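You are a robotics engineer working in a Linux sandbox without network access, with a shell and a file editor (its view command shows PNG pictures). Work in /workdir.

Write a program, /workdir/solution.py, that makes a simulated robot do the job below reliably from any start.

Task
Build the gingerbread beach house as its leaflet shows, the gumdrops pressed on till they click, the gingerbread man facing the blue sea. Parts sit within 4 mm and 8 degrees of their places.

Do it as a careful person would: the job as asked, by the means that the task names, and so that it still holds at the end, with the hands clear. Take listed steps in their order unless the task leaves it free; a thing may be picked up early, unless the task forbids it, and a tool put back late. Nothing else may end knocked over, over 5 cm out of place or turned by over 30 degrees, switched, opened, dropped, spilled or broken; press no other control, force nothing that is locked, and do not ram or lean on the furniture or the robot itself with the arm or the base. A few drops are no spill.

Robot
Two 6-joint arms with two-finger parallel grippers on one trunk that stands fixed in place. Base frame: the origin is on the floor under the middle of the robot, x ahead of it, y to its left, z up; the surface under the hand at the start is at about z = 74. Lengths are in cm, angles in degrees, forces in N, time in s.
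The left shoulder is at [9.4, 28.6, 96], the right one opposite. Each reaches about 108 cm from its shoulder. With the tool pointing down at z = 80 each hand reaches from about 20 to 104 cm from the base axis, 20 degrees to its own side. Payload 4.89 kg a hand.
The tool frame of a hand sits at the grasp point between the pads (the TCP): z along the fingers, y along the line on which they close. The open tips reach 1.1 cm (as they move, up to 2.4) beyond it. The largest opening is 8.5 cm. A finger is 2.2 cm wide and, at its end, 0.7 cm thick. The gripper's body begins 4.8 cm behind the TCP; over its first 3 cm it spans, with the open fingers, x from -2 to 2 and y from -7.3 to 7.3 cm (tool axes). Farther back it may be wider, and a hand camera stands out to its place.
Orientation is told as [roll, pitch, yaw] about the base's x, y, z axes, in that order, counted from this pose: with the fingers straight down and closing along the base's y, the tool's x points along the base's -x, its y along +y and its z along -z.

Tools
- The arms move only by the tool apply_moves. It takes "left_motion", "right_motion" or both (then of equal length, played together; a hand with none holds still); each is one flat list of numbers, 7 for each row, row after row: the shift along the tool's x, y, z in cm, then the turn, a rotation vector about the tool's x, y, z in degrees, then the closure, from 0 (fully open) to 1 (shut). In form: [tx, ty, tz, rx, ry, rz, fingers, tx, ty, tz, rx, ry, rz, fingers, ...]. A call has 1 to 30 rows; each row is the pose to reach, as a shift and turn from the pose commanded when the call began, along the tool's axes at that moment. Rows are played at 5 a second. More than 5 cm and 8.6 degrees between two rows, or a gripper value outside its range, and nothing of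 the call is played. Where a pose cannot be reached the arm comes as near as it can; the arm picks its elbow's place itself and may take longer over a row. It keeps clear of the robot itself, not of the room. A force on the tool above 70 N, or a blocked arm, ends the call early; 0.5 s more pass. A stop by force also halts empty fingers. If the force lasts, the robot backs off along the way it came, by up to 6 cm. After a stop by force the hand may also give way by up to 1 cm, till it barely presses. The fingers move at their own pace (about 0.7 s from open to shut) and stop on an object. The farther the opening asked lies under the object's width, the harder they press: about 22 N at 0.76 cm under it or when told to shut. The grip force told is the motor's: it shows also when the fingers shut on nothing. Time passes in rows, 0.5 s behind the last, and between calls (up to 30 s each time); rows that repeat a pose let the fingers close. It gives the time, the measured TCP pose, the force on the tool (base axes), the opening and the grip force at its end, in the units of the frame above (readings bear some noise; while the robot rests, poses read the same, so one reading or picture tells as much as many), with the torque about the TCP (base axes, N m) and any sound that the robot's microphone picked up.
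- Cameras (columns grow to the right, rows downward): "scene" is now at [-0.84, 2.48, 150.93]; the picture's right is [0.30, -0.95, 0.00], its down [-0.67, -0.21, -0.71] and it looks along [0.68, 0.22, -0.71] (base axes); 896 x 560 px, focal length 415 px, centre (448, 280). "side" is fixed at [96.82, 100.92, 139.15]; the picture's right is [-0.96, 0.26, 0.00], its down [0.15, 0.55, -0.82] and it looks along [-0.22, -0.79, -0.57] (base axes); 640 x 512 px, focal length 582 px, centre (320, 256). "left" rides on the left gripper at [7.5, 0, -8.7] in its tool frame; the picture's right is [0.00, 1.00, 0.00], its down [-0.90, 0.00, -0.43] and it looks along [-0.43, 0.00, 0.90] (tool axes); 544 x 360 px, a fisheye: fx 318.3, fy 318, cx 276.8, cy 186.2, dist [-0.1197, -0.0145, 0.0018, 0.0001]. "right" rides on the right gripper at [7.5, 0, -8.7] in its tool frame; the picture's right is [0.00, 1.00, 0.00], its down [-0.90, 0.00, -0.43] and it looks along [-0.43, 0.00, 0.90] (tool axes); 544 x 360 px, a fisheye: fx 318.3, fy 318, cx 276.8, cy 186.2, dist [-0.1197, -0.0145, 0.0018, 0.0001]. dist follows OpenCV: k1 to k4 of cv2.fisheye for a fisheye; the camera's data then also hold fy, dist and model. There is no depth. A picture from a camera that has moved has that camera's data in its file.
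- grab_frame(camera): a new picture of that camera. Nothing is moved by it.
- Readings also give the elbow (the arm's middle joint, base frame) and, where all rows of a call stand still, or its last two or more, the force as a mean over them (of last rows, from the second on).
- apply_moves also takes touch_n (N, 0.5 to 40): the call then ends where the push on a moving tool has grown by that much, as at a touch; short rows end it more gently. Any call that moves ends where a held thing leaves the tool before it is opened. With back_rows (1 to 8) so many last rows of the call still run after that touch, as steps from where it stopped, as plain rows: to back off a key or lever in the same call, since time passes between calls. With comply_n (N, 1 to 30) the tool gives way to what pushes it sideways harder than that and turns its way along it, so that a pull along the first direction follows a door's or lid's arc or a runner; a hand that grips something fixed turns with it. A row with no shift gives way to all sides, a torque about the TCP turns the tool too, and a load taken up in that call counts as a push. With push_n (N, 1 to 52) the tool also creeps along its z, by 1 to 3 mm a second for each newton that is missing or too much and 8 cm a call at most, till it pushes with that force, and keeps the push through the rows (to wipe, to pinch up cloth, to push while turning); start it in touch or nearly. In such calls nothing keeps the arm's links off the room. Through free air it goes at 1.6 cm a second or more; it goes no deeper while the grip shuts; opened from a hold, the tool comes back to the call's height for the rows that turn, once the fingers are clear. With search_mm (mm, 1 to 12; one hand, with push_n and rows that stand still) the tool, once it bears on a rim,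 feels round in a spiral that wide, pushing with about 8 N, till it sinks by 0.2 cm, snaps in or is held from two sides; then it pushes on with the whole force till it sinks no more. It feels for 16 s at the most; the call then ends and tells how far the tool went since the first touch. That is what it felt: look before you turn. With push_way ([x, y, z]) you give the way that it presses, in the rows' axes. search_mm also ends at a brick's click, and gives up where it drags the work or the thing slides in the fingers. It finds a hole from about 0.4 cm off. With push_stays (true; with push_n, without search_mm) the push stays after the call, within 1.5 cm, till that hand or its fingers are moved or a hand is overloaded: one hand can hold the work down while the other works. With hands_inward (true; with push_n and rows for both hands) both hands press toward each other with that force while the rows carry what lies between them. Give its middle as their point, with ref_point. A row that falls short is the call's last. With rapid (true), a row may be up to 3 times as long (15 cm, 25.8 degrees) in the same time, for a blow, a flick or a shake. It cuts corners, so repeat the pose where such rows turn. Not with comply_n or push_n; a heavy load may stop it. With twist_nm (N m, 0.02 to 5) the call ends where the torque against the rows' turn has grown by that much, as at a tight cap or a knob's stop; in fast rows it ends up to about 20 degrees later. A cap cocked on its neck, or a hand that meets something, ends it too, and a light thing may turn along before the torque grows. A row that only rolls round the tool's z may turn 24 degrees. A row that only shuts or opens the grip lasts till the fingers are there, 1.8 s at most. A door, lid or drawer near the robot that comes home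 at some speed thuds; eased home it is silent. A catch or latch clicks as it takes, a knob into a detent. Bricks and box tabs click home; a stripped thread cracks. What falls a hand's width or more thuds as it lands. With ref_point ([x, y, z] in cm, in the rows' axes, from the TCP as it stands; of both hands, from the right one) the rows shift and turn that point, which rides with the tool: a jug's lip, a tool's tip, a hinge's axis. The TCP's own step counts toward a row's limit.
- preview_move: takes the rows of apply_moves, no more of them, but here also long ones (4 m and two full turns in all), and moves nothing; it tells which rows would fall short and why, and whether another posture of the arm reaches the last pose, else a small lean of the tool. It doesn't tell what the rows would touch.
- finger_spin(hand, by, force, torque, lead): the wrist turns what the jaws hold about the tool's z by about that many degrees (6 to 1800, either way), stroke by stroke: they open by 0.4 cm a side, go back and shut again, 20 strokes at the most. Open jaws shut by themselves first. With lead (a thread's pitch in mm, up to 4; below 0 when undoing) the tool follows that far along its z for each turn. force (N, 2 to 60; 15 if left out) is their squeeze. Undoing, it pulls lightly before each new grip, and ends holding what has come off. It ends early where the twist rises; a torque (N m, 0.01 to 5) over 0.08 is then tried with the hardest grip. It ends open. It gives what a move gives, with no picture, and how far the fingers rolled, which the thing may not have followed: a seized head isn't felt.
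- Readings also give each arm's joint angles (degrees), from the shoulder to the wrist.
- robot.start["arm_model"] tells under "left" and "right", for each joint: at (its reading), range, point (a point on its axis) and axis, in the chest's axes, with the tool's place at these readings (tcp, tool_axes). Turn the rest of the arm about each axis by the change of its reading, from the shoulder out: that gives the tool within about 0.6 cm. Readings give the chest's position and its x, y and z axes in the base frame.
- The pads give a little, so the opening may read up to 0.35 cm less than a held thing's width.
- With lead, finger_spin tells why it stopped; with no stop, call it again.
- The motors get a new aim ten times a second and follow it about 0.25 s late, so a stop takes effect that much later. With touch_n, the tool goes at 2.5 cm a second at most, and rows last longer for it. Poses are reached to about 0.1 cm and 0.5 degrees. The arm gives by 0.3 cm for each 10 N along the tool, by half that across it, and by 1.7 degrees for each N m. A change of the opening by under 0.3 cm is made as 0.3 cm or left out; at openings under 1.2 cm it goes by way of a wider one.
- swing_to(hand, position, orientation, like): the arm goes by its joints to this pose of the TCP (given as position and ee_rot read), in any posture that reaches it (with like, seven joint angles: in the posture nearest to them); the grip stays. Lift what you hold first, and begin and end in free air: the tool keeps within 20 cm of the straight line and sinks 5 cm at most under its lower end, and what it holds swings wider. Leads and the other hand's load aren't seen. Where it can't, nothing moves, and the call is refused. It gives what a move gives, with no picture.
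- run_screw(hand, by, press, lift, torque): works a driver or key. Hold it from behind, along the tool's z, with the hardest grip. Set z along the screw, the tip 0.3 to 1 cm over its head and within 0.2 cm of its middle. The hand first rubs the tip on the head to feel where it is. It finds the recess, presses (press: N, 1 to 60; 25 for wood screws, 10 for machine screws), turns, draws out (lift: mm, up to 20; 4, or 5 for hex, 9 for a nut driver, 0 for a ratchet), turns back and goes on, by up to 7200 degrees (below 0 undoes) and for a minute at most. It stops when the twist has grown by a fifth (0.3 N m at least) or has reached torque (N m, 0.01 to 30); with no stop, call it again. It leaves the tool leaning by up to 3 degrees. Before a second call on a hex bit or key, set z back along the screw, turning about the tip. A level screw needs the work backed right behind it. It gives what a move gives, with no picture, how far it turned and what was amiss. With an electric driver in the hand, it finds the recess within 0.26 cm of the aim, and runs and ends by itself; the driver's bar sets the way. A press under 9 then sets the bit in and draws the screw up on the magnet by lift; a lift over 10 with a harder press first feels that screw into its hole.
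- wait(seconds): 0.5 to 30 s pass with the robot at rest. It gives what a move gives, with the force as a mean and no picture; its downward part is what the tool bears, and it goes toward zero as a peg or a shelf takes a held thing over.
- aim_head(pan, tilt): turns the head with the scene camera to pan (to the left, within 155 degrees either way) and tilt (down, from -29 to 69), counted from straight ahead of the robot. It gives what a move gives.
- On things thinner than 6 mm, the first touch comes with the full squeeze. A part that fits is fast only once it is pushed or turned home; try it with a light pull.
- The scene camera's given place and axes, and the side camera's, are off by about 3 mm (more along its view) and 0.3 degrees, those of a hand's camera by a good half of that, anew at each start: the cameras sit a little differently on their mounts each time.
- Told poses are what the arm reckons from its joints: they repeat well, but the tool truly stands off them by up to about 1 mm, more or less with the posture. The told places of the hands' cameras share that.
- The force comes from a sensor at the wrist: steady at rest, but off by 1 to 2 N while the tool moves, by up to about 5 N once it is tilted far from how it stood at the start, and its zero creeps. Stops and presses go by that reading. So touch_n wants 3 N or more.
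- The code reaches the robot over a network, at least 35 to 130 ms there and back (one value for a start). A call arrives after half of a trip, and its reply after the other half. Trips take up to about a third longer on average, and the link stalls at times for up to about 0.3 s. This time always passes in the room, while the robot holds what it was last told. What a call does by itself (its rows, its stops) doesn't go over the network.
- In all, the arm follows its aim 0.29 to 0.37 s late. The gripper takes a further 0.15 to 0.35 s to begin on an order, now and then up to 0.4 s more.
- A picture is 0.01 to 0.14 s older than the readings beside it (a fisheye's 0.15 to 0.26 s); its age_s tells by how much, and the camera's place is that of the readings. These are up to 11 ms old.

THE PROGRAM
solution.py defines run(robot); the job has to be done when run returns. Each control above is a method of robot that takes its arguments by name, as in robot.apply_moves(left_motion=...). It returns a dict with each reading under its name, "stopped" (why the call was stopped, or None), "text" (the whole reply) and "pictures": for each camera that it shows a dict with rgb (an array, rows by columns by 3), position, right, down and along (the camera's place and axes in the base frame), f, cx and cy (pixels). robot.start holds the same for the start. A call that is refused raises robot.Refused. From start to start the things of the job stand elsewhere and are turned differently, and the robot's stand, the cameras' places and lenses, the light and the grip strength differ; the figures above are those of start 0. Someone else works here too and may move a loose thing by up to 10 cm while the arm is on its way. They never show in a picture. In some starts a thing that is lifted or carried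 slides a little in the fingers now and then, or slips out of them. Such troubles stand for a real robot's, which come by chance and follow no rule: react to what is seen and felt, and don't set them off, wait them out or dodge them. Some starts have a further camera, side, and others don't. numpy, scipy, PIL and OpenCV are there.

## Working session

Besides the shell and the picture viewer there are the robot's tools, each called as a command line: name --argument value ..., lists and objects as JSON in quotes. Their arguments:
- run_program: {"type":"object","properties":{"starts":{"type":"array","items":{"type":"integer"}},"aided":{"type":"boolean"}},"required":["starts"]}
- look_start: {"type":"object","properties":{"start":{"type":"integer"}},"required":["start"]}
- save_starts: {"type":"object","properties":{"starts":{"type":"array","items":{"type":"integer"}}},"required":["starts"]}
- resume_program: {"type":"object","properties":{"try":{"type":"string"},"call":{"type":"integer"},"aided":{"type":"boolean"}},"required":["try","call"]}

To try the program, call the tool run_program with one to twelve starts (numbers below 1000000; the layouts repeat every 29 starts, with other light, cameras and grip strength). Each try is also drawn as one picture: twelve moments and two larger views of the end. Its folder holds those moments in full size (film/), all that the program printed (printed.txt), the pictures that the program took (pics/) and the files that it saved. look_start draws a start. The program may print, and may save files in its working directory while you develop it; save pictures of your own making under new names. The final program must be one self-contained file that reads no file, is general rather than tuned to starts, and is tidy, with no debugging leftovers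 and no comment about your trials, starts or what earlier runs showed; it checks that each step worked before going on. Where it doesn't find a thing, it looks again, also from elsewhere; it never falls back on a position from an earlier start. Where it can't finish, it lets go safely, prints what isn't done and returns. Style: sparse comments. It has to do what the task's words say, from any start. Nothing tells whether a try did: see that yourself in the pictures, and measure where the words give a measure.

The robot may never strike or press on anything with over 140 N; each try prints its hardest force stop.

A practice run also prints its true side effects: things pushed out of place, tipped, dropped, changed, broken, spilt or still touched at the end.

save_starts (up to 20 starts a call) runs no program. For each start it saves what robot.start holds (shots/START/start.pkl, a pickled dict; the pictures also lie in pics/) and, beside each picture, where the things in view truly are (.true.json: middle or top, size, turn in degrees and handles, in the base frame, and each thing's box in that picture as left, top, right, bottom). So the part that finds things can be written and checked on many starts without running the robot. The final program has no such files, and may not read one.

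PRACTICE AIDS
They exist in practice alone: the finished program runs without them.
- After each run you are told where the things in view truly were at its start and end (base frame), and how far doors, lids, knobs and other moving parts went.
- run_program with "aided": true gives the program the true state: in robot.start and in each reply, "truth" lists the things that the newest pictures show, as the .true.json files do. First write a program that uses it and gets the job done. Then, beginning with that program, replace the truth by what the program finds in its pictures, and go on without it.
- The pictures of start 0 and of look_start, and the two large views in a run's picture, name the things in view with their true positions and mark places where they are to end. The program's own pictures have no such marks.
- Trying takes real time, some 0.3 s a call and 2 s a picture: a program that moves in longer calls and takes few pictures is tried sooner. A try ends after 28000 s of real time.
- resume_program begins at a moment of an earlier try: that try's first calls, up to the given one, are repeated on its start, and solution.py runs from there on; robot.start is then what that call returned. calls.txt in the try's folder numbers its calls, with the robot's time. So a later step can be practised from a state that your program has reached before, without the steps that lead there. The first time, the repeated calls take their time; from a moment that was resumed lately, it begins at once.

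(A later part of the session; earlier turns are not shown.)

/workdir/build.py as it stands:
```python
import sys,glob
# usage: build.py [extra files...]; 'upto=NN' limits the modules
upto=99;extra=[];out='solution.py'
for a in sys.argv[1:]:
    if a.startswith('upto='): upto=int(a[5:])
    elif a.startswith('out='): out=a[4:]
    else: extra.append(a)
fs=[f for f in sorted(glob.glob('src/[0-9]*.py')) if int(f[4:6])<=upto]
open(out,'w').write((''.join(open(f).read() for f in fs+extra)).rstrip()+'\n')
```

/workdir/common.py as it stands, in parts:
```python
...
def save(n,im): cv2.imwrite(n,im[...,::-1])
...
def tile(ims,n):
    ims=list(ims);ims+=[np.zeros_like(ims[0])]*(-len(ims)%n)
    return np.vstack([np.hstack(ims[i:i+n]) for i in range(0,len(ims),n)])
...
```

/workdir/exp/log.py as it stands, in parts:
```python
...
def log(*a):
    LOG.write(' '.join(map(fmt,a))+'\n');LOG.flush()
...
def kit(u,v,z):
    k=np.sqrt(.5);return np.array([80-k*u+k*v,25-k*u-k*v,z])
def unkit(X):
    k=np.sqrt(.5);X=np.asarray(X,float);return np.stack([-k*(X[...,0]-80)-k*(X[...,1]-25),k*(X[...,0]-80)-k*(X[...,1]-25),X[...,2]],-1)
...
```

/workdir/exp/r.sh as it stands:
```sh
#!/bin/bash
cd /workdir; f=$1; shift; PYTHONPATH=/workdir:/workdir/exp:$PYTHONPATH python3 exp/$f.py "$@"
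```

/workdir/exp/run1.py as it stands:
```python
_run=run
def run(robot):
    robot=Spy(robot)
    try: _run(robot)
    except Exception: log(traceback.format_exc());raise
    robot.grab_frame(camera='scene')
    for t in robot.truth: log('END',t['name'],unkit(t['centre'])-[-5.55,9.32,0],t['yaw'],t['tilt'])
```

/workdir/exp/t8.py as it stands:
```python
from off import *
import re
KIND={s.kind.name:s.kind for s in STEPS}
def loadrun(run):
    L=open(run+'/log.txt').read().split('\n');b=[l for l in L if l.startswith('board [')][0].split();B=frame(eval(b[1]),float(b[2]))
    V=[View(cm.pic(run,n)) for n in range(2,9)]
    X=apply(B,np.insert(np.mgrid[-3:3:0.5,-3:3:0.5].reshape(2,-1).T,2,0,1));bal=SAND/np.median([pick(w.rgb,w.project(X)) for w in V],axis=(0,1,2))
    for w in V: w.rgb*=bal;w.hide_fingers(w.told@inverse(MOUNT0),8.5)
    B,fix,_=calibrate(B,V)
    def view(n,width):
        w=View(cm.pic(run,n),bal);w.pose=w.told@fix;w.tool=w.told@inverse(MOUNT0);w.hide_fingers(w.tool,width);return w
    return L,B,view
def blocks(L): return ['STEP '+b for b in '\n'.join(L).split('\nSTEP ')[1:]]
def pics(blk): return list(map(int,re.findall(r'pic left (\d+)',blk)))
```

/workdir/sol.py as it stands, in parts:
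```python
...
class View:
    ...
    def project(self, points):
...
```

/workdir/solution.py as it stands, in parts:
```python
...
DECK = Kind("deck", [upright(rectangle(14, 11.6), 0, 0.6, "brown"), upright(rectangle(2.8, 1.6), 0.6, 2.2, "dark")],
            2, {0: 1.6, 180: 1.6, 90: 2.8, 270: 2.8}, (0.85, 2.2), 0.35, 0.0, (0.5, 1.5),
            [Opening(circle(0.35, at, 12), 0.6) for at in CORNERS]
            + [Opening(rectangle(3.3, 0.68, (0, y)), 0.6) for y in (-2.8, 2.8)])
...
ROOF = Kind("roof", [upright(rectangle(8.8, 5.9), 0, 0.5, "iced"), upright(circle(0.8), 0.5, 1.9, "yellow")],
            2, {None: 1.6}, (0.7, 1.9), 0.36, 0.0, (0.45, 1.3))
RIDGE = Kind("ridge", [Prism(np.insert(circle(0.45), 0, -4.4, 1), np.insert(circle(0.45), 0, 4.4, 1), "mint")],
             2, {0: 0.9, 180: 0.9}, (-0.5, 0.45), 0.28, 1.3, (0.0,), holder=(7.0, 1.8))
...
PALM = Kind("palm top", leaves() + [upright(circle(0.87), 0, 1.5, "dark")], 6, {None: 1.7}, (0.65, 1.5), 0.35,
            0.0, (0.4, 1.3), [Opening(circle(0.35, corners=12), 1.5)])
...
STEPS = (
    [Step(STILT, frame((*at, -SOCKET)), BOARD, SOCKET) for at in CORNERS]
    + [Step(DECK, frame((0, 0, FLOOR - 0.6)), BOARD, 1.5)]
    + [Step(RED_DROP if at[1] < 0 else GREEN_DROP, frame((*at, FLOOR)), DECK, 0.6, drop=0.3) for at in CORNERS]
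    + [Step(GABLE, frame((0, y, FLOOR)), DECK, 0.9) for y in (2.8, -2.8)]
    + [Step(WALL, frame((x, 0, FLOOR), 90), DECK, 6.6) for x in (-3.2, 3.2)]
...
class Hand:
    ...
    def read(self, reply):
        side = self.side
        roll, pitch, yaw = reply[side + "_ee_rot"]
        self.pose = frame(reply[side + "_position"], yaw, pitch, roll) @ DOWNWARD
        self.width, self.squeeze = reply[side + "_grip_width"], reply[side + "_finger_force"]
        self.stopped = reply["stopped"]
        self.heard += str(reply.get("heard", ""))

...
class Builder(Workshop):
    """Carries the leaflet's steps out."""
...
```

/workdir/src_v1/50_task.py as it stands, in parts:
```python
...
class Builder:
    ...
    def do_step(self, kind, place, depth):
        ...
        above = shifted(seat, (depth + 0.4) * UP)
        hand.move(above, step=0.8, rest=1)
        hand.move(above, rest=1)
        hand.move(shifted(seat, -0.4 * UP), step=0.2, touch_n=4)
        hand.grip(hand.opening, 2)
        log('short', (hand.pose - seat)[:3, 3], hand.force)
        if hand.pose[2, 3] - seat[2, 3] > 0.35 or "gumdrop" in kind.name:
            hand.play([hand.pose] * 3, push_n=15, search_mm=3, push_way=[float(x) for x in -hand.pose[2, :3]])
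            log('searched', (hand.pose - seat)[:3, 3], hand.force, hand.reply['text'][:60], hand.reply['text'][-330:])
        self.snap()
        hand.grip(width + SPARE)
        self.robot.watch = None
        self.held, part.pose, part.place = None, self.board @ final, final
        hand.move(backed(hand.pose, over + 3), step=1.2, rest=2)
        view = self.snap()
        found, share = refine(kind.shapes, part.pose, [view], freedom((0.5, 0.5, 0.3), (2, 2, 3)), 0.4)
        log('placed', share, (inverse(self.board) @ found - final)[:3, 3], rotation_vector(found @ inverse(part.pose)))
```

View /workdir/o.png

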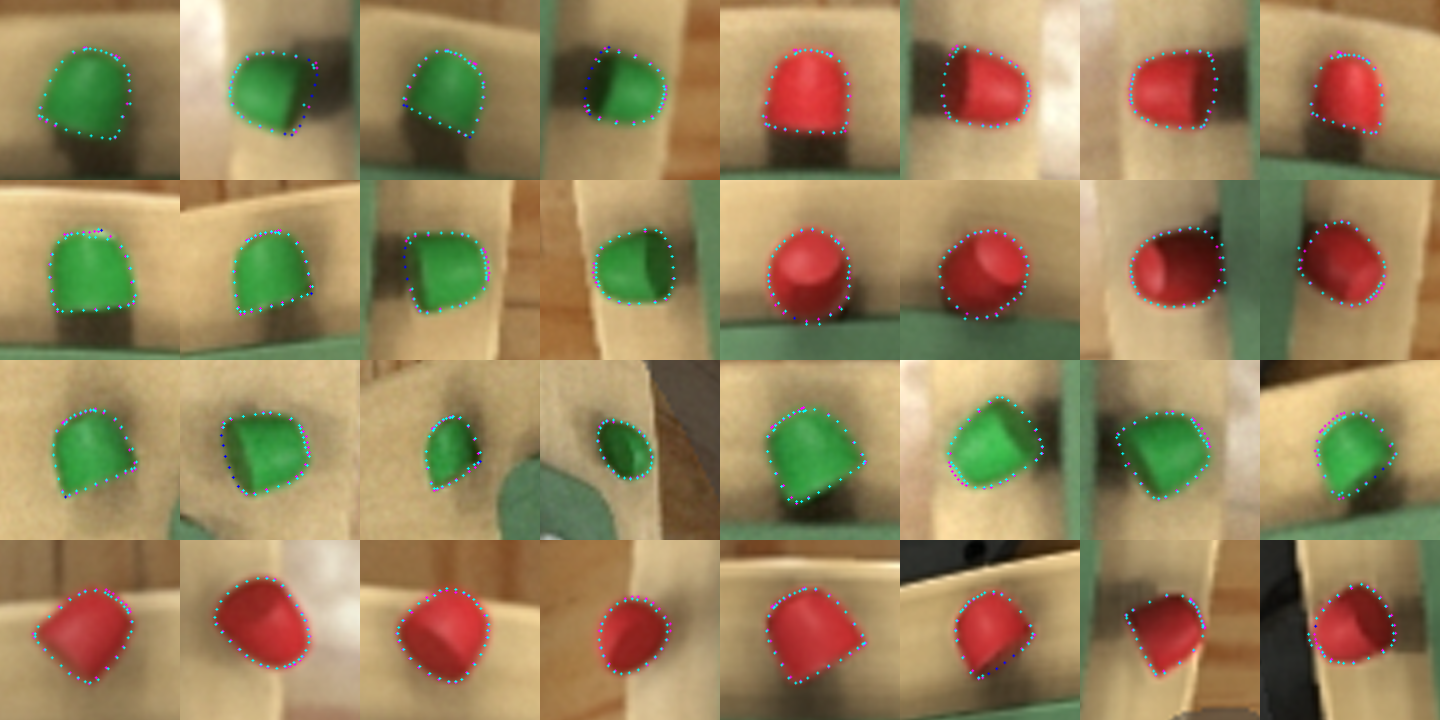

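```bash
cd /workdir && cat > exp/pick.py <<'E'


PICK=lambda r:[int(r.integers(9,11)),int(r.integers(11,13)),int(r.choice([4,13,14,15,17])),16,18,19]
E
cat >> exp/drop.py <<'E'
_search=Builder.search
def _search2(self,kind,part=None):
    import pickle
    n=self.robot.pics
    pickle.dump(([(p.kind.name,p.pose,p.share,p.floor,p.lost,STEPS.index(p.step) if p.step else None,p.home) for p in self.parts],self.fixed,self.mat,self.clutter,self.table,self.board,self.fix,self.balance,self.snags),open(f'state{n}.pkl','wb'))
    log('SEARCH',kind.name,n);t=time.time()
    ok=_search(self,kind,part)
    for x in self.robot.truth:
        if kind.name.split()[-1] in x['name'] and (x['tilt']>2 or kind in (DECK,ROOF,PALM,RIDGE)): log('  truth',x['name'],unkit(x['centre']),x['yaw'],x['tilt'])
    log('searched',ok,round(time.time()-t),self.robot.pics-n)
    return ok
Builder.search=_search2
E
cat > exp/drops.sh <<'E'
#!/bin/bash
for d in "$@"; do echo "== $d"; grep -E "^STEP|SETBACK|TROUBLE|DROPPED|truth|refound|Error|^searched" $d/log.txt | awk '/^DROPPED/{d=1;printf "\n%s %s:",$2,$3;next} /^  truth/{ if(d && $NF>3 && $0!=last) printf " T%s/%s",$(NF-2),$NF;last=$0;next} /^refound/{printf " R%s%s/%d",$(NF-3),$(NF-2),$NF;next} /^searched/{if($2=="False")printf " NOTFOUND";next} /^TROUBLE|Error/{printf " !!%s",$0;next} /^STEP rearr/{printf " rearr-%s",$3;next} /^STEP shove/{printf " shove";next} /^SETBACK/{if($0!~/left the fingers/||!d)printf " [%s]",substr($0,13,38);next}'; echo; done | cut -c1-520
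E
chmod +x exp/drops.sh; python3 build.py exp/log.py exp/pick.py exp/drop.py exp/run1.py; python3 -c "import ast;ast.parse(open('solution.py').read())"
```

```text
(no output)
```

run_program --starts '[198,197]' --aided true

```text
start 198: the program ran to its end; ended at 3546 s after 1530 calls; force stops 0; side effects: none; picture: runs/022_start198/film.png
truly, at the start (base frame, cm): candy stilt middle [59.9, 22.8, 77.9], turned -135.0 degrees; candy stilt middle [56.5, 19.4, 77.9], turned -135.0 degrees; candy stilt middle [53.1, 16.1, 77.9], turned -135.0 degrees; candy stilt middle [49.7, 12.7, 77.9], turned -135.0 degrees; gingerbread deck middle [104.9, 32.7, 76.0], turned -58.0 degrees; gingerbread gable middle [100.5, 44.5, 79.8], turned -135.0 degrees; gingerbread wall middle [94.0, 51.0, 77.6], turned -135.0 degrees; gingerbread roof middle [81.9, 40.3, 75.8], turned -135.0 degrees; gingerbread gable middle [97.2, 47.7, 79.8], turned -135.0 degrees; gingerbread wall middle [90.7, 54.2, 77.6], turned -135.0 degrees; gingerbread roof middle [75.4, 33.8, 75.8], turned -135.0 degrees; ridge candy middle [87.1, 45.5, 76.2], turned -135.0 degrees; palm trunk middle [61.3, 3.0, 81.6], turned -135.0 degrees; palm top middle [76.0, 3.3, 75.6], turned 141.0 degrees; cookie surfboard middle [62.6, 15.9, 78.6], turned -135.0 degrees; gingerbread man middle [56.4, 9.8, 78.3], turned -135.0 degrees
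truly, at the end (base frame, cm): candy stilt middle [83.4, 21.5, 78.3], turned -124.0 degrees; candy stilt middle [91.4, 29.6, 78.3], turned -135.0 degrees; candy stilt middle [89.7, 15.1, 78.3], turned -135.0 degrees; candy stilt middle [97.8, 23.2, 78.3], turned -124.0 degrees; gingerbread deck middle [90.5, 22.4, 80.8], turned -135.0 degrees; gingerbread gable middle [101.7, 43.3, 79.7], turned -135.0 degrees; gingerbread wall middle [94.0, 51.0, 77.6], turned -135.0 degrees; gingerbread roof middle [81.9, 40.3, 75.8], turned -135.0 degrees; gingerbread gable middle [97.5, 40.8, 79.1], turned -133.0 degrees; gingerbread wall middle [90.7, 54.2, 77.6], turned -135.0 degrees; gingerbread roof middle [69.5, 29.4, 75.8], turned -139.0 degrees; ridge candy middle [87.1, 45.5, 76.2], turned -135.0 degrees; palm trunk middle [78.2, 6.5, 76.4], turned -24.0 degrees; palm top middle [76.0, 3.3, 75.6], turned 141.0 degrees; cookie surfboard middle [72.0, 14.9, 75.2], turned -122.0 degrees; gingerbread man middle [77.9, 15.9, 78.6], turned -135.0 degrees
Trying again: the deck left the fingers.
Trying again: the fingers did not get round the red gumdrop.
Trying again: the red gumdrop left the fingers.
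Trying again: the fingers did not get round the red gumdrop.
Trying again: the red gumdrop did not go into its place.
Trying again: the red gumdrop does not sit in its place.
Trying again: the gable left the fingers.
Trying again: the gable is not where it was.
Trying again: the palm trunk left the fingers.
Trying again: the gingerbread man left the fingers.
Trying again: the surfboard left the fingers.
The beach house is built.

start 197: the program ran to its end; ended at 4237 s after 1691 calls; force stops 0; side effects: none; picture: runs/022_start197/film.png
truly, at the start (base frame, cm): candy stilt middle [59.9, 22.8, 77.9], turned -135.0 degrees; candy stilt middle [56.5, 19.4, 77.9], turned -135.0 degrees; candy stilt middle [53.1, 16.1, 77.9], turned -135.0 degrees; candy stilt middle [49.7, 12.7, 77.9], turned -135.0 degrees; gingerbread deck middle [107.2, 32.2, 76.0], turned -136.0 degrees; gingerbread gable middle [100.5, 44.5, 79.8], turned -135.0 degrees; gingerbread wall middle [94.0, 51.0, 77.6], turned -135.0 degrees; gingerbread roof middle [78.4, 43.6, 75.8], turned 63.0 degrees; gingerbread gable middle [97.2, 47.7, 79.8], turned -135.0 degrees; gingerbread wall middle [90.7, 54.2, 77.6], turned -135.0 degrees; gingerbread roof middle [75.4, 33.8, 75.8], turned -135.0 degrees; ridge candy middle [87.1, 45.5, 76.2], turned -135.0 degrees; palm trunk middle [61.3, 3.0, 81.6], turned -135.0 degrees; palm top middle [68.3, -2.3, 75.6], turned 165.0 degrees; cookie surfboard middle [62.6, 15.9, 78.6], turned -135.0 degrees; gingerbread man middle [56.4, 9.8, 78.3], turned -135.0 degrees
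truly, at the end (base frame, cm): candy stilt middle [83.3, 21.5, 78.3], turned -120.0 degrees; candy stilt middle [91.4, 29.6, 78.3], turned -134.0 degrees; candy stilt middle [89.7, 15.1, 78.3], turned -135.0 degrees; candy stilt middle [97.7, 23.2, 78.3], turned -121.0 degrees; gingerbread deck middle [90.5, 22.3, 80.8], turned -135.0 degrees; gingerbread gable middle [103.6, 41.3, 75.8], turned -136.0 degrees; gingerbread wall middle [94.0, 51.0, 77.6], turned -135.0 degrees; gingerbread roof middle [78.4, 43.6, 75.8], turned 64.0 degrees; gingerbread gable middle [100.4, 41.7, 76.8], turned -134.0 degrees; gingerbread wall middle [90.7, 54.2, 77.6], turned -135.0 degrees; gingerbread roof middle [75.4, 33.8, 75.8], turned -135.0 degrees; ridge candy middle [87.1, 45.5, 76.2], turned -135.0 degrees; palm trunk middle [83.4, 11.6, 82.0], turned -139.0 degrees; palm top middle [83.4, 11.6, 88.2], turned -165.0 degrees; cookie surfboard middle [72.5, 14.8, 75.2], turned -133.0 degrees; gingerbread man middle [50.7, 4.0, 76.4], turned 46.0 degrees
Trying again: the gable left the fingers.
Trying again: the gable is not where it was.
Trying again: the palm trunk left the fingers.
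Trying again: the fingers did not get round the palm trunk.
Trying again: the fingers did not get round the palm trunk.
Trying again: the fingers did not get round the palm trunk.
Trying again: the fingers did not get round the palm trunk.
Trying again: the gingerbread man left the fingers.
Trying again: the fingers did not get round the gingerbread man.
Trying again: the surfboard left the fingers.
The beach house is built.
```

```bash
cd /workdir && exp/drops.sh runs/022_*; grep -E "^STEP shove" -A7 runs/022_start198/log.txt | cut -c1-190 | head -40
```

```text
== runs/022_start197

gable 2: T[-28.28,2.12,79.7]/20 T[-26.23,0.21,79.0]/32 R0.37[-26.35,1.64,76.78]/74 T[-28.28,2.12,79.7]/20 T[-26.23,0.21,79.0]/32 [gable is not where it was] R0.41[-26.32,0.79,78.49]/46 T[-28.28,2.12,79.7]/20 T[-26.23,0.21,79.0]/32 !!TROUBLE the gable cannot be gripped where it lies !!TROUBLE the gable cannot be gripped where it lies
palm trunk: T[3.96,14.28,77.1]/90 R0.5[3.94,14.27,77.12]/90 rearr-palm [fingers did not get round the palm tru] R0.25[21.68,7.14,75.53]/90 T[21.71,7.14,75.5]/90 [fingers did not get round the palm tru] R0.12[21.68,7.14,75.55]/90 [fingers did not get round the palm tru] R0.06[21.68,7.14,75.52]/90 [fingers did not get round the palm tru] R0.03[21.68,7.13,75.51]/90
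gingerbread man: T[35.57,-5.87,76.4]/125 R0.49[-32.36,2.11,78.68]/0 rearr-gingerbread [fingers did not get round the gingerbr] R0.24[-32.4,2.13,78.56]/0 !!TROUBLE the gingerbread man cannot be gripped where it lies
surfboard 1: T[12.09,2.05,75.4]/91 R0.76[12.06,2.03,75.42]/90 shove R0.38[12.1,2.05,75.42]/90 T[12.09,2.05,75.4]/90 shove R0.19[12.2,2.03,75.41]/90 T[12.23,2.05,75.4]/90 shove R0.1[12.23,2.03,75.4]/90 shove R0.05[12.24,2.04,75.39]/90 shove R0.02[12.25,2.03,75.4]/90 shove R0.01[12.29,2.04,75.41]/90 T[12.23,2.05,75.4]/90 shove R0.01[12.45,1.98,75.2]/90 T[12.45,1.98,75.2]/90 shove R0.0[12.52,1.91,75.2]/90 T[12.52,1.91,75.2]/90 shove !!TROUBLE the surfboard would not go into its place
== runs/022_start198

deck 10: T[-7.99,9.4,80.8]/25 R0.8[-7.87,9.45,80.93]/24 rearr-red [fingers did not get round the red gumd] R0.76[6.01,-11.84,76.14]/154 rearr-red R0.69[5.52,-12.14,76.26]/80 [fingers did not get round the red gumd] R0.35[5.56,-11.91,76.43]/20 [red gumdrop did not go into its place] R0.91[-2.1,-2.64,75.8]/1 [red gumdrop does not sit in its place]
gable 2: T[-28.28,2.12,79.7]/19 T[-23.48,0.99,79.3]/25 T[-28.28,2.12,79.7]/19 T[-23.48,0.99,79.3]/25 NOTFOUND !!TROUBLE the gable is nowhere to be seen [gable is not where it was] T[-28.28,2.12,79.7]/19 T[-23.48,0.99,79.3]/25 NOTFOUND !!TROUBLE the gable is nowhere to be seen
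palm trunk: T[14.28,11.74,76.4]/82 NOTFOUND !!TROUBLE the palm trunk is nowhere to be seen
gingerbread man: R0.81[7.87,5.02,78.75]/0
surfboard 1: T[12.59,1.7,75.2]/90 R0.8[12.61,1.84,75.24]/90 shove R0.4[12.58,1.81,75.23]/90 T[12.52,1.77,75.2]/90 shove R0.2[12.62,1.78,75.23]/90 T[12.59,1.7,75.2]/90 shove R0.1[12.7,1.79,75.23]/90 T[12.73,1.7,75.2]/90 shove R0.05[12.77,1.77,75.22]/90 T[12.73,1.7,75.2]/90 shove R0.02[12.74,1.73,75.23]/90 T[12.73,1.7,75.2]/90 shove R0.01[12.78,1.69,75.23]/90 T[12.73,1.56,75.2]/90 shove R0.01[12.82,1.63,75.21]/90 T[12.73,1.56,75.2]/90 shove R0.0[12.81,1.57,75.22]/90 T[12.8,1.48,75.2]/90 shove !!TROUBLE the surfboard 
STEP shove surfboard [12.61,1.84,75.24] [16.61,1.84,75.24] 0.57 [0.0,0.0,0.0]
  #1063 t2473/3723 17  [13.02,1.58,79.98] F [0.3,-0.9,0.2] w 0.0 25.7   held [-0.4,0.26,4.78] y-134 t90
  #1064 t2476/3727 12 t3 [12.97,1.6,77.85] F [0.7,-0.4,1.3] w 0.0 26.0 TOUCH11  held [-0.35,0.19,2.65] y-134 t90
  #1065 t2479/3734 10 p4 [17.05,1.62,77.41] F [0.6,-0.2,0.2] w 0.0 26.1   held [-3.31,3.09,2.22] y-133 t90
  #1066 t2481/3736 5  [17.01,1.61,83.4] F [0.4,-0.2,0.0] w 0.0 25.6   held [-3.29,3.03,8.21] y-133 t90
SEARCH surfboard 415
  #1067 t2486/3740 22  [21.02,8.58,92.29] F [0.4,0.1,-0.2] w 8.51 0.0   held [8.38,-6.85,17.14] y2 t90
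  #1068 pic left 416
--
STEP shove surfboard [12.58,1.81,75.23] [16.58,1.81,75.23] 0.57 [0.0,0.0,0.0]
  #1119 t2604/3908 17  [13.02,1.54,79.94] F [0.5,-0.4,0.7] w 0.0 28.0   held [-0.52,0.21,4.74] y-133 t90
  #1120 t2607/3912 12 t3 [13.02,1.58,77.83] F [0.2,-0.8,0.2] w 0.0 27.1 TOUCH12  held [-0.49,0.23,2.63] y-133 t90
  #1121 t2610/3919 10 p4 [16.94,1.57,77.38] F [0.6,0.3,0.2] w 0.0 27.1   held [-3.16,3.0,2.18] y-131 t90
  #1122 t2611/3921 5  [17.01,1.58,83.39] F [0.3,-0.3,0.3] w 0.0 28.0   held [-3.2,3.07,8.18] y-131 t90
SEARCH surfboard 441
  #1123 t2617/3925 22  [20.99,8.57,92.31] F [0.4,0.1,0.0] w 8.51 0.0   held [8.35,-6.87,17.14] y4 t90
  #1124 pic left 442
--
STEP shove surfboard [12.62,1.78,75.23] [16.62,1.78,75.23] 0.57 [0.0,0.0,0.0]
  #1175 t2734/4098 17  [13.04,1.57,79.96] F [0.8,-0.3,0.1] w 0.0 27.2   held [-0.39,0.24,4.76] y-131 t90
  #1176 t2737/4103 12 t3 [13.07,1.56,77.85] F [0.1,-0.4,1.1] w 0.0 27.0 TOUCH11  held [-0.44,0.24,2.65] y-131 t90
  #1177 t2740/4110 10 p4 [17.06,1.54,77.29] F [0.3,0.6,0.8] w 0.0 26.6   held [-3.16,2.95,2.11] y-132 t90
  #1178 t2742/4112 5  [17.05,1.55,83.24] F [0.3,-0.3,-0.2] w 0.0 27.6   held [-3.15,2.93,8.05] y-132 t90
SEARCH surfboard 467
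  #1179 t2747/4117 22  [20.95,8.61,92.27] F [-0.1,-0.4,-0.3] w 8.51 0.1   held [8.16,-6.91,17.1] y3 t90
  #1180 pic left 468
--
STEP shove surfboard [12.7,1.79,75.23] [16.7,1.79,75.23] 0.57 [0.0,0.0,0.0]
  #1231 t2866/4286 17  [13.1,1.64,79.96] F [0.5,-0.5,0.4] w 0.0 26.4   held [-0.28,0.23,4.76] y-132 t90
  #1232 t2869/4290 12 t3 [13.1,1.53,77.87] F [1.0,-0.4,1.4] w 0.0 26.6 TOUCH11  held [-0.37,0.14,2.67] y-132 t90
  #1233 t2871/4297 10 p4 [17.18,1.53,77.35] F [0.4,0.1,0.1] w 0.0 26.3   held [-3.26,3.03,2.16] y-131 t90
  #1234 t2873/4298 5  [17.12,1.52,83.33] F [0.5,0.4,0.2] w 0.0 25.9   held [-3.2,2.99,8.14] y-131 t90
SEARCH surfboard 493
  #1235 t2878/4302 22  [21.02,8.7,92.28] F [0.1,0.0,0.1] w 8.51 0.0   held [8.26,-6.97,17.11] y4 t90
  #1236 pic left 494
--
STEP shove surfboard [12.77,1.77,75.22] [16.64,2.8,75.22] 0.57 [0.0,0.0,0.0]
  #1287 t2995/4472 17  [13.24,1.54,80.0] F [0.0,-0.3,0.2] w 0.0 27.2   held [-0.45,0.25,4.8] y-131 t90
  #1288 t2998/4476 12 t3 [13.27,1.51,77.87] F [0.1,0.1,1.9] w 0.0 27.0 TOUCH11  held [-0.5,0.25,2.67] y-131 t90
  #1289 t3001/4483 10 p4 [17.05,2.51,77.36] F [0.6,0.7,0.4] w 0.0 27.4   held [-2.49,3.63,2.14] y-130 t90
```

```bash
cd /workdir && awk '/^STEP rearrange red/{f=1} /^STEP gable/{f=0} f' runs/022_start198/log.txt | awk '/^SEARCH/{s=1} /^searched/{s=0} !(s && /^  #/)' | grep -v "^short" | cut -c1-175 | head -90
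```

```text
STEP rearrange red gumdrop [-13.08,-18.85,74.87] [6.24,-12.7,75.78] [90.42,46.69,0.32] [4.93,-41.76,-7.38] 0.0
  #276 t562/949 19  [-10.85,-27.84,81.39] F [1.9,0.8,3.3] w 3.47 0.1   
  #277 pic left 92
  #278 t564/951 5  [-16.45,-22.25,79.5] F [2.8,1.6,3.6] w 3.47 0.1   
  #279 pic left 93
relook 0.91 0.9 0.92 [-0.02,0.02,0.03] [0.0,0.0,-0.01]
  #280 t566/954 3  [-15.38,-21.11,78.05] F [1.5,1.2,3.8] w 2.99 0.1   
  #281 t568/955 5 t5 [-14.28,-20.07,76.65] F [2.3,1.9,3.4] w 2.99 0.1   
at grasp [0.01,0.08,0.05]
  #282 t570/957 3  [-14.29,-20.07,76.66] F [2.3,1.7,3.3] w 1.73 12.9   
  #283 t572/960 4  [-16.07,-21.91,79.58] F [2.5,0.4,3.1] w 1.73 12.5   
  #284 t576/967 20  [8.19,-15.25,81.28] F [-1.4,-0.3,0.3] w 1.73 12.9   
  #285 pic left 94
  #286 t579/972 7 t6 [6.86,-13.52,78.75] F [-3.3,-0.7,1.6] w 1.73 12.6   
  #287 t581/979 5 t4 [6.68,-13.43,78.11] F [-1.9,-0.8,1.3] w 1.73 12.1 TOUCH5  
  #288 t582/986 3  [6.69,-13.45,78.13] F [-2.2,-0.8,0.7] w 2.92 0.1   
  #289 t584/989 6  [8.33,-15.32,80.86] F [-2.0,-0.3,-0.4] w 2.92 0.1   

STEP red gumdrop 7.75 [6.24,-12.7,75.78] [0.0,29.0,0.0] [-39.81,-61.0,0.0] 0.0
  #290 t588/992 13  [-2.26,-15.51,83.24] F [1.2,0.6,1.8] w 3.52 0.0   
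  #291 pic left 95
  #292 t590/994 5  [3.44,-9.91,81.23] F [1.8,0.3,1.3] w 3.52 0.1   
  #293 pic left 96
relook 0.79 0.85 0.92 [0.08,-0.42,0.02] [-0.15,0.32,0.91]
  #294 t592/996 3  [4.34,-10.31,79.29] F [1.5,-0.3,2.1] w 2.92 0.0   
  #295 t593/1000 5 t5 [4.84,-10.73,78.11] F [1.4,-0.8,2.3] w 2.92 0.1 TOUCH5  
at grasp [-0.25,0.01,-0.41]
SETBACK the fingers did not get round the red gumdrop
  #296 t595/1004 3  [4.84,-10.73,78.11] F [1.6,-0.8,2.2] w 4.12 0.1   
  #297 t597/1005 4  [3.43,-9.43,81.56] F [1.8,0.2,1.0] w 4.12 0.0   
SEARCH red gumdrop 96
sightings red gumdrop [(0.21, 0.79, 167), (0.15, 0.77, 169), (0.09, 0.77, 168)]
blobs [(2.26, [6.0, -12.0])]
sightings red gumdrop [(0.17, 0.69, 160), (0.24, 0.76, 154), (0.13, 0.65, 140), (0.15, 0.68, 60), (0.14, 0.67, 180), (0.1, 0.68, 180), (0.06, 0.65, 160), (0.04, 0.61, 60)]
refound red gumdrop 0.76 [6.01,-11.84,76.14] -89.84 154.36
searched True 127 26

STEP rearrange red gumdrop [6.01,-11.84,76.14] [5.08,-11.53,75.78] [52.13,-24.85,-13.96] [-0.35,42.0,-0.53] 0.0
  #350 t713/1154 10  [8.68,-5.26,85.77] F [-2.0,-0.9,-0.8] w 3.47 0.0   
  #351 pic left 123
  #352 t715/1157 5  [8.7,-13.07,81.99] F [-2.3,-1.0,-0.6] w 3.47 0.0   
  #353 pic left 124
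relook 0.73 0.72 0.76 [-0.07,0.15,0.02] [-0.13,-0.15,0.08]
  #354 t716/1159 3  [7.84,-12.88,80.06] F [-1.6,-1.5,-0.6] w 2.99 0.0   
  #355 t718/1161 5 t5 [6.94,-12.46,78.45] F [-1.9,-1.0,-0.9] w 2.99 0.0   
at grasp [-0.04,0.0,-0.03]
  #356 t720/1168 3  [6.94,-12.48,78.74] F [-2.4,0.0,2.4] w 1.45 3.1   
  #357 t722/1172 4  [8.1,-13.01,81.23] F [-1.6,-0.9,-1.3] w 1.29 0.0 stopped in row 4 (left hand): the held thing left the tool; the commanded pose is now the   
SETBACK the red gumdrop left the fingers
  #358 t724/1173 3  [8.12,-13.01,81.28] F [-1.7,-1.0,-1.6] w 2.48 0.0   
  #359 t725/1175 5  [9.81,-13.76,84.73] F [-1.8,-0.6,-1.2] w 2.48 0.1   
SEARCH red gumdrop 124
sightings red gumdrop [(0.11, 0.66, 90), (0.02, 0.53, 90)]
blobs [(2.27, [6.0, -12.0])]
sightings red gumdrop [(0.15, 0.66, 160), (0.12, 0.63, 40), (0.16, 0.69, 80), (0.12, 0.65, 100), (0.15, 0.68, 60), (0.14, 0.67, 180), (0.09, 0.67, 180), (0.06, 0.65, 160), (0.
refound red gumdrop 0.69 [5.52,-12.14,76.26] 92.88 80.0
searched True 128 26

STEP red gumdrop 5.78 [6.07,-11.54,76.12] [-87.12,-19.0,0.0] [74.7,61.0,0.0] 0.0
  #412 t848/1322 29  [-1.85,-8.36,84.17] F [0.6,-0.4,1.2] w 3.47 0.1   
  #413 pic left 151
  #414 t850/1324 5  [4.01,-13.78,82.2] F [0.3,-0.1,1.6] w 3.47 0.1   
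  #415 pic left 152
relook 0.74 0.75 0.69 [0.05,-0.02,0.0] [0.09,0.01,0.06]
  #416 t852/1325 3  [4.53,-13.2,80.08] F [0.9,-0.1,1.7] w 2.97 0.0   
  #417 t854/1328 5 t5 [4.76,-12.88,79.12] F [0.7,0.1,1.7] w 2.97 0.1 TOUCH5  
at grasp [-0.01,-0.22,-0.76]
SETBACK the fingers did not get round the red gumdrop
  #418 t856/1330 3  [4.75,-12.88,79.13] F [0.5,0.3,1.4] w 4.16 0.0   
  #419 t857/1331 4  [3.83,-13.84,82.93] F [0.9,-0.1,1.0] w 4.16 0.0   
SEARCH red gumdrop 152
sightings red gumdrop [(0.11, 0.66, 90), (0.02, 0.52, 90)]
blobs [(2.27, [6.0, -12.0])]
sightings red gumdrop [(0.19, 0.71, 20), (0.17, 0.69, 160), (0.13, 0.65, 40), (0.15, 0.68, 140), (0.13, 0.66, 60), (0.14, 0.67, 80), (0.13, 0.66, 180), (0.09, 0.66, 180), (0.0
refound red gumdrop 0.35 [5.56,-11.91,76.43] -89.9 20.0
searched True 113 26

STEP red gumdrop 0.5 [5.37,-12.11,75.66] [-14.03,5.08,19.37] [-0.3,0.0,0.0] 0.0
  #472 t973/1463 19  [0.4,-14.06,86.98] F [-1.1,-1.0,-0.8] w 3.52 0.1   
  #473 pic left 179
  #474 t975/1465 5  [7.12,-10.43,82.27] F [-0.8,-0.8,-0.8] w 3.52 0.1   
  #475 pic left 180
relook 0.77 0.89 0.35 [0.07,0.0,0.01] [0.09,0.56,0.25]
  #476 t976/1467 3  [6.44,-10.84,80.32] F [-1.1,-1.7,-1.1] w 2.92 0.0   
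  #477 t978/1470 6 t5 [6.02,-11.27,78.45] F [-0.7,-0.2,0.1] w 2.92 0.1 TOUCH6  
at grasp [-0.03,0.13,-0.25]
  #478 t980/1476 3  [5.98,-11.28,78.57] F [-0.7,-0.4,1.6] w 1.61 8.7   
  #479 t982/1480 4  [6.82,-10.39,82.27] F [-1.2,-0.3,-0.9] w 1.56 8.7   
  #480 t984/1483 7  [0.18,4.91,89.04] F [0.5,-0.7,0.3] w 1.56 9.1   
  #481 pic left 181
```

```bash
cd /workdir && cat > exp/t26.py <<'E'
from t8 import *
run=sys.argv[1];X=kit(*eval(sys.argv[2]));half=int(sys.argv[3]);ims=[]
L,B,view=loadrun(run)
for n in eval(sys.argv[4]):
    v=view(n,8.5);im=np.clip(v.rgb,0,255).astype(np.uint8);c=v.project(X)
    im=cv2.resize(cv2.getRectSubPix(im,(2*half,2*half),tuple(c.tolist())),(250,250),interpolation=cv2.INTER_CUBIC);cv2.putText(im,str(n),(4,16),0,.6,(255,255,0),2);ims.append(im)
save('o.png',tile(ims,6))
E
exp/r.sh t26 runs/022_start198 "[5.8,-12.2,75.8]" 40 "[94,95,96,117,118,119,120,121,122,123,124,145,146,147,148,149,150,151]"
```

```text
(no output)
```

View /workdir/o.png

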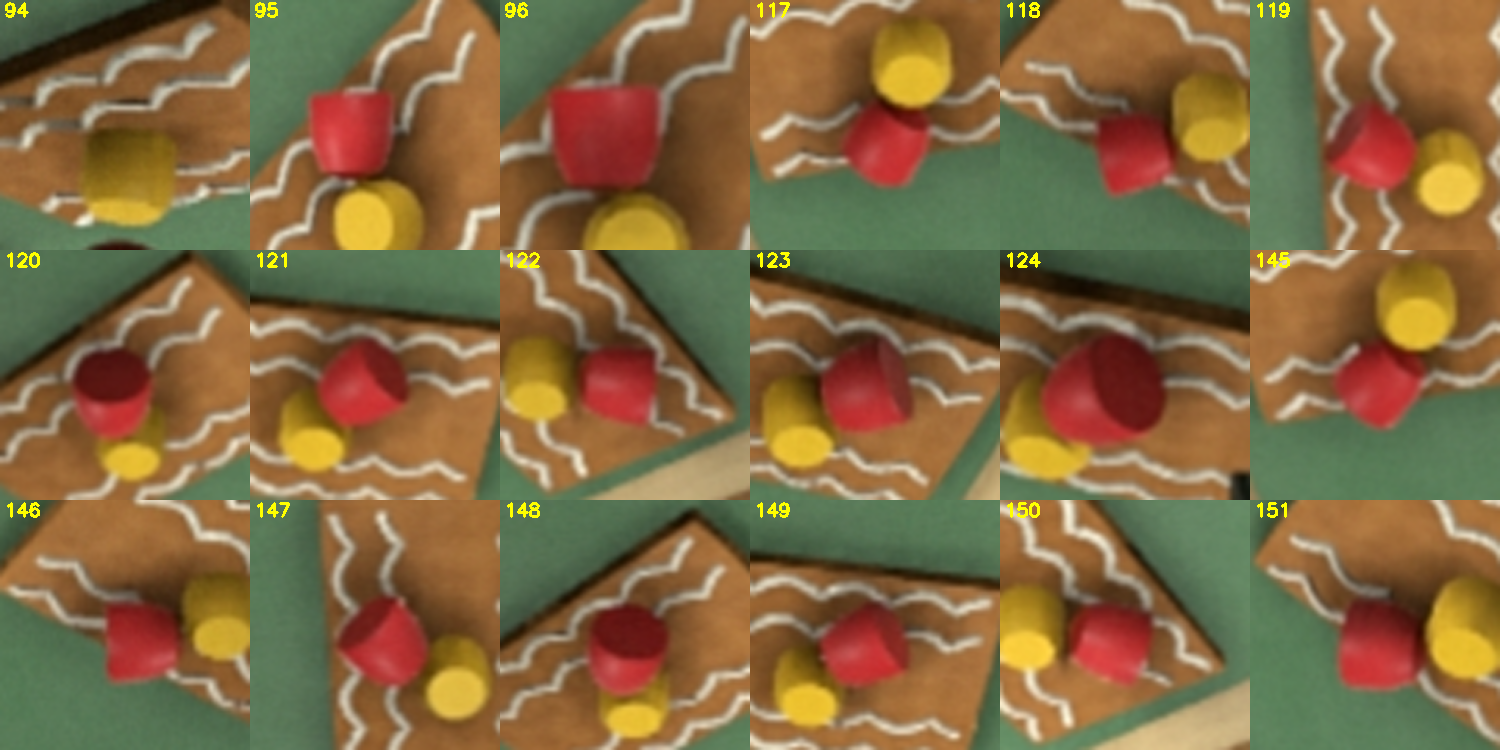

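```bash
cd /workdir && grep -E "^SEARCH (gable|palm trunk|gingerbread)" -A75 runs/022_start198/log.txt | grep -E "^SEARCH|^sight|^blobs|^searched" | cut -c1-330 | head -24; echo; awk '/^DROPPED palm trunk/{f=1} /^STEP palm top/{f=0} f' runs/022_start197/log.txt | grep -E "^STEP|^relook|at grasp|TOUCH|SETBACK" | cut -c1-170 | head -24; grep -E "^SEARCH gingerb" -A95 runs/022_start197/log.txt | grep -E "^SEARCH|^sight|^blobs|^searched" | cut -c1-300 | head -7
```

```text
SEARCH gable 221
sightings gable [(0.0, 0.13, 90), (0.0, 0.13, 90), (0.0, 0.13, 90), (0.0, 0.15, 90), (0.0, 0.28, 0), (0.0, 0.22, 0), (0.0, 0.17, 67), (0.0, 0.39, 0), (0.0, 0.07, 90)]
blobs [(4.19, [-22.0, 1.0]), (2.34, [5.0, -11.0]), (0.04, [-3.0, -21.0]), (0.02, [44.0, 6.0])]
sightings gable [(0.0, 0.13, 87), (0.0, 0.2, 64), (0.0, 0.11, 79), (0.0, 0.14, 100), (0.0, 0.12, 100), (0.0, 0.1, 100), (0.0, 0.1, 100), (0.0, 0.09, 80), (0.0, 0.06, 80), (0.0, 0.05, 80), (0.0, 0.2, 90), (0.0, 0.13, 90), (0.0, 0.12, 80), (0.0, 0.15, 90)]
sightings gable [(0.0, 0.16, 80), (0.0, 0.13, 100), (0.0, 0.11, 100), (0.0, 0.12, 100), (0.0, 0.09, 80), (0.0, 0.07, 80), (0.0, 0.11, 100), (0.0, 0.1, 100), (0.0, 0.11, 100), (0.0, 0.11, 90), (0.0, 0.09, 80), (0.0, 0.06, 90), (0.0, 0.09, 90)]
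SEARCH gable 267
sightings gable [(0.0, 0.12, 90), (0.0, 0.13, 90), (0.0, 0.19, 70), (0.0, 0.13, 90), (0.0, 0.15, 90), (0.0, 0.1, 90), (0.0, 0.1, 90)]
blobs [(6.47, [-27.0, 2.0]), (2.34, [5.0, -11.0]), (0.04, [-39.0, -22.0]), (0.03, [47.0, -21.0]), (0.03, [-47.0, -20.0])]
sightings gable [(0.0, 0.17, 69), (0.0, 0.1, 100), (0.0, 0.12, 100), (0.0, 0.14, 71), (0.0, 0.11, 100), (0.0, 0.1, 80), (0.0, 0.12, 80), (0.0, 0.12, 80)]
sightings gable [(0.0, 0.2, 90), (0.0, 0.17, 90), (0.0, 0.11, 80), (0.0, 0.1, 100), (0.0, 0.13, 100), (0.0, 0.18, 89), (0.0, 0.09, 80), (0.0, 0.09, 100), (0.0, 0.09, 100), (0.0, 0.08, 100), (0.0, 0.09, 100), (0.0, 0.12, 100), (0.0, 0.12, 80), (0.0, 0.13, 80)]
SEARCH palm trunk 308
sightings palm trunk [(0.0, 0.27, 84), (0.0, 0.22, 95), (0.0, 0.14, 90), (0.0, 0.31, 90), (0.0, 0.15, 98), (0.0, 0.21, 95), (0.0, 0.17, 90), (0.0, 0.19, 0), (0.0, 0.23, 0), (0.0, 0.24, 13), (0.0, 0.21, 0), (0.0, 0.28, 0)]
blobs [(6.32, [-27.0, 2.0]), (3.26, [5.0, -11.0]), (2.63, [-6.0, 4.0]), (0.27, [12.0, 13.0]), (0.12, [36.0, 9.0])]
sightings palm trunk [(0.0, 0.21, 95), (0.0, 0.12, 90), (0.0, 0.1, 90), (0.0, 0.1, 90), (0.0, 0.27, 12), (0.0, 0.32, 20), (0.0, 0.21, 80)]
sightings palm trunk [(0.0, 0.1, 90), (0.0, 0.11, 90), (0.0, 0.12, 90), (0.0, 0.15, 20), (0.0, 0.2, 93), (0.0, 0.19, 20), (0.0, 0.17, 80), (0.0, 0.16, 80), (0.0, 0.22, 29), (0.0, 0.2, 7)]
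SEARCH gingerbread man 355
sightings gingerbread man [(0.0, 0.24, 90), (0.0, 0.23, 90), (0.18, 0.78, 0), (0.02, 0.43, 0), (0.0, 0.26, 90), (0.0, 0.07, 90), (0.0, 0.14, 90)]
blobs [(9.8, [-23.0, 1.0]), (9.19, [-28.0, 3.0]), (6.62, [5.0, -12.0]), (3.05, [8.0, 5.0]), (2.3, [-19.0, 18.0])]
sightings gingerbread man [(0.23, 0.81, 0), (0.0, 0.31, 180), (0.13, 0.72, 0), (0.01, 0.39, 180), (0.01, 0.37, 160), (0.11, 0.72, 0), (0.01, 0.37, 160), (0.01, 0.35, 40), (0.01, 0.4, 28), (0.0, 0.3, 100), (0.1, 0.73, 0), (0.0, 0.35, 153), (0.01, 0.36, 140), (0.09, 0.72, 0), (0.09, 0.72, 0), (0.01, 0.38, 158), (0.0, 0.33, 40), (0
searched True 166 26

SETBACK the palm trunk left the fingers
STEP rearrange palm trunk [3.94,14.27,77.12] [23.37,0.71,75.5] [15.57,-13.99,0.0] [-30.0,-14.0,0.0] 0.0
relook 0.71 0.72 0.5 [0.0,0.03,0.05] [-0.21,0.62,-0.16]
at grasp [-0.03,-0.09,0.04]
  #527 t1240/1888 5 t4 [21.9,6.22,77.61] F [0.0,-0.2,0.2] w 1.13 12.4 TOUCH5  held [-0.5,0.01,2.29] y-90 t90
STEP palm trunk 7.45 [23.37,0.71,75.5] [-30.0,32.0,0.0] [-14.87,-57.96,-0.03] 0.0
relook 0.82 0.83 0.5 [-0.04,-0.04,0.01] [-0.1,-0.06,0.12]
at grasp [-0.68,0.39,-2.85]
SETBACK the fingers did not get round the palm trunk
STEP palm trunk 13.43 [23.43,0.67,75.54] [-29.81,32.01,0.0] [-14.87,-57.96,-0.03] 0.0
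relook 0.84 0.84 0.25 [0.02,-0.01,-0.04] [-0.22,-0.23,-0.08]
at grasp [-0.82,0.43,-2.84]
SETBACK the fingers did not get round the palm trunk
STEP palm trunk 19.43 [23.44,0.67,75.55] [-29.8,32.01,0.0] [-14.87,-57.96,-0.03] 0.0
relook 0.83 0.84 0.12 [0.03,0.01,-0.05] [-0.22,-0.3,-0.15]
at grasp [-0.79,0.47,-2.84]
SETBACK the fingers did not get round the palm trunk
STEP palm trunk 25.43 [23.44,0.67,75.52] [-29.73,32.01,0.0] [-14.87,-57.96,-0.03] 0.0
relook 0.8 0.8 0.06 [0.12,-0.05,0.03] [-0.04,0.05,-0.15]
at grasp [-0.61,0.37,-2.94]
SETBACK the fingers did not get round the palm trunk
STEP palm trunk 31.43 [23.43,0.67,75.51] [-29.8,32.0,0.0] [-14.87,-57.96,-0.03] 0.0
relook 0.83 0.84 0.03 [0.02,0.01,-0.07] [-0.42,-0.61,-0.11]
at grasp [-0.03,0.05,-0.02]
SEARCH gingerbread man 400
sightings gingerbread man [(0.0, 0.09, 90), (0.0, 0.08, 90), (0.0, 0.15, 90), (0.0, 0.09, 90), (0.0, 0.22, 90), (0.0, 0.15, 90), (0.0, 0.06, 90), (0.0, 0.09, 90), (0.0, 0.12, 90)]
blobs [(5.76, [36.0, -6.0]), (4.18, [-21.0, 18.0]), (3.5, [-31.0, 4.0]), (1.5, [-19.0, -18.0]), (1.0, [9.0, 22.0])]
sightings gingerbread man [(0.0, 0.21, 160), (0.0, 0.13, 80), (0.0, 0.17, 180), (0.0, 0.21, 120), (0.0, 0.17, 180), (0.0, 0.08, 80), (0.0, 0.12, 90), (0.0, 0.21, 60), (0.0, 0.27, 0)]
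sightings gingerbread man [(0.0, 0.18, 80), (0.0, 0.19, 80), (0.0, 0.17, 90), (0.0, 0.17, 90), (0.0, 0.17, 80), (0.0, 0.19, 80), (0.0, 0.19, 140), (0.0, 0.3, 89), (0.0, 0.32, 96), (0.0, 0.16, 90), (0.0, 0.3, 99), (0.0, 0.28, 98), (0.0, 0.16, 100), (0.0, 0.27, 70), (0.0, 0.19, 80)]
sightings gingerbread man [(0.01, 0.35, 14), (0.02, 0.49, 0), (0.01, 0.39, 172), (0.01, 0.38, 172), (0.01, 0.37, 178), (0.01, 0.36, 5), (0.01, 0.4, 172), (0.0, 0.26, 160), (0.0, 0.29, 140), (0.01, 0.36, 13), (0.01, 0.35, 13)]
searched True 351 38
```

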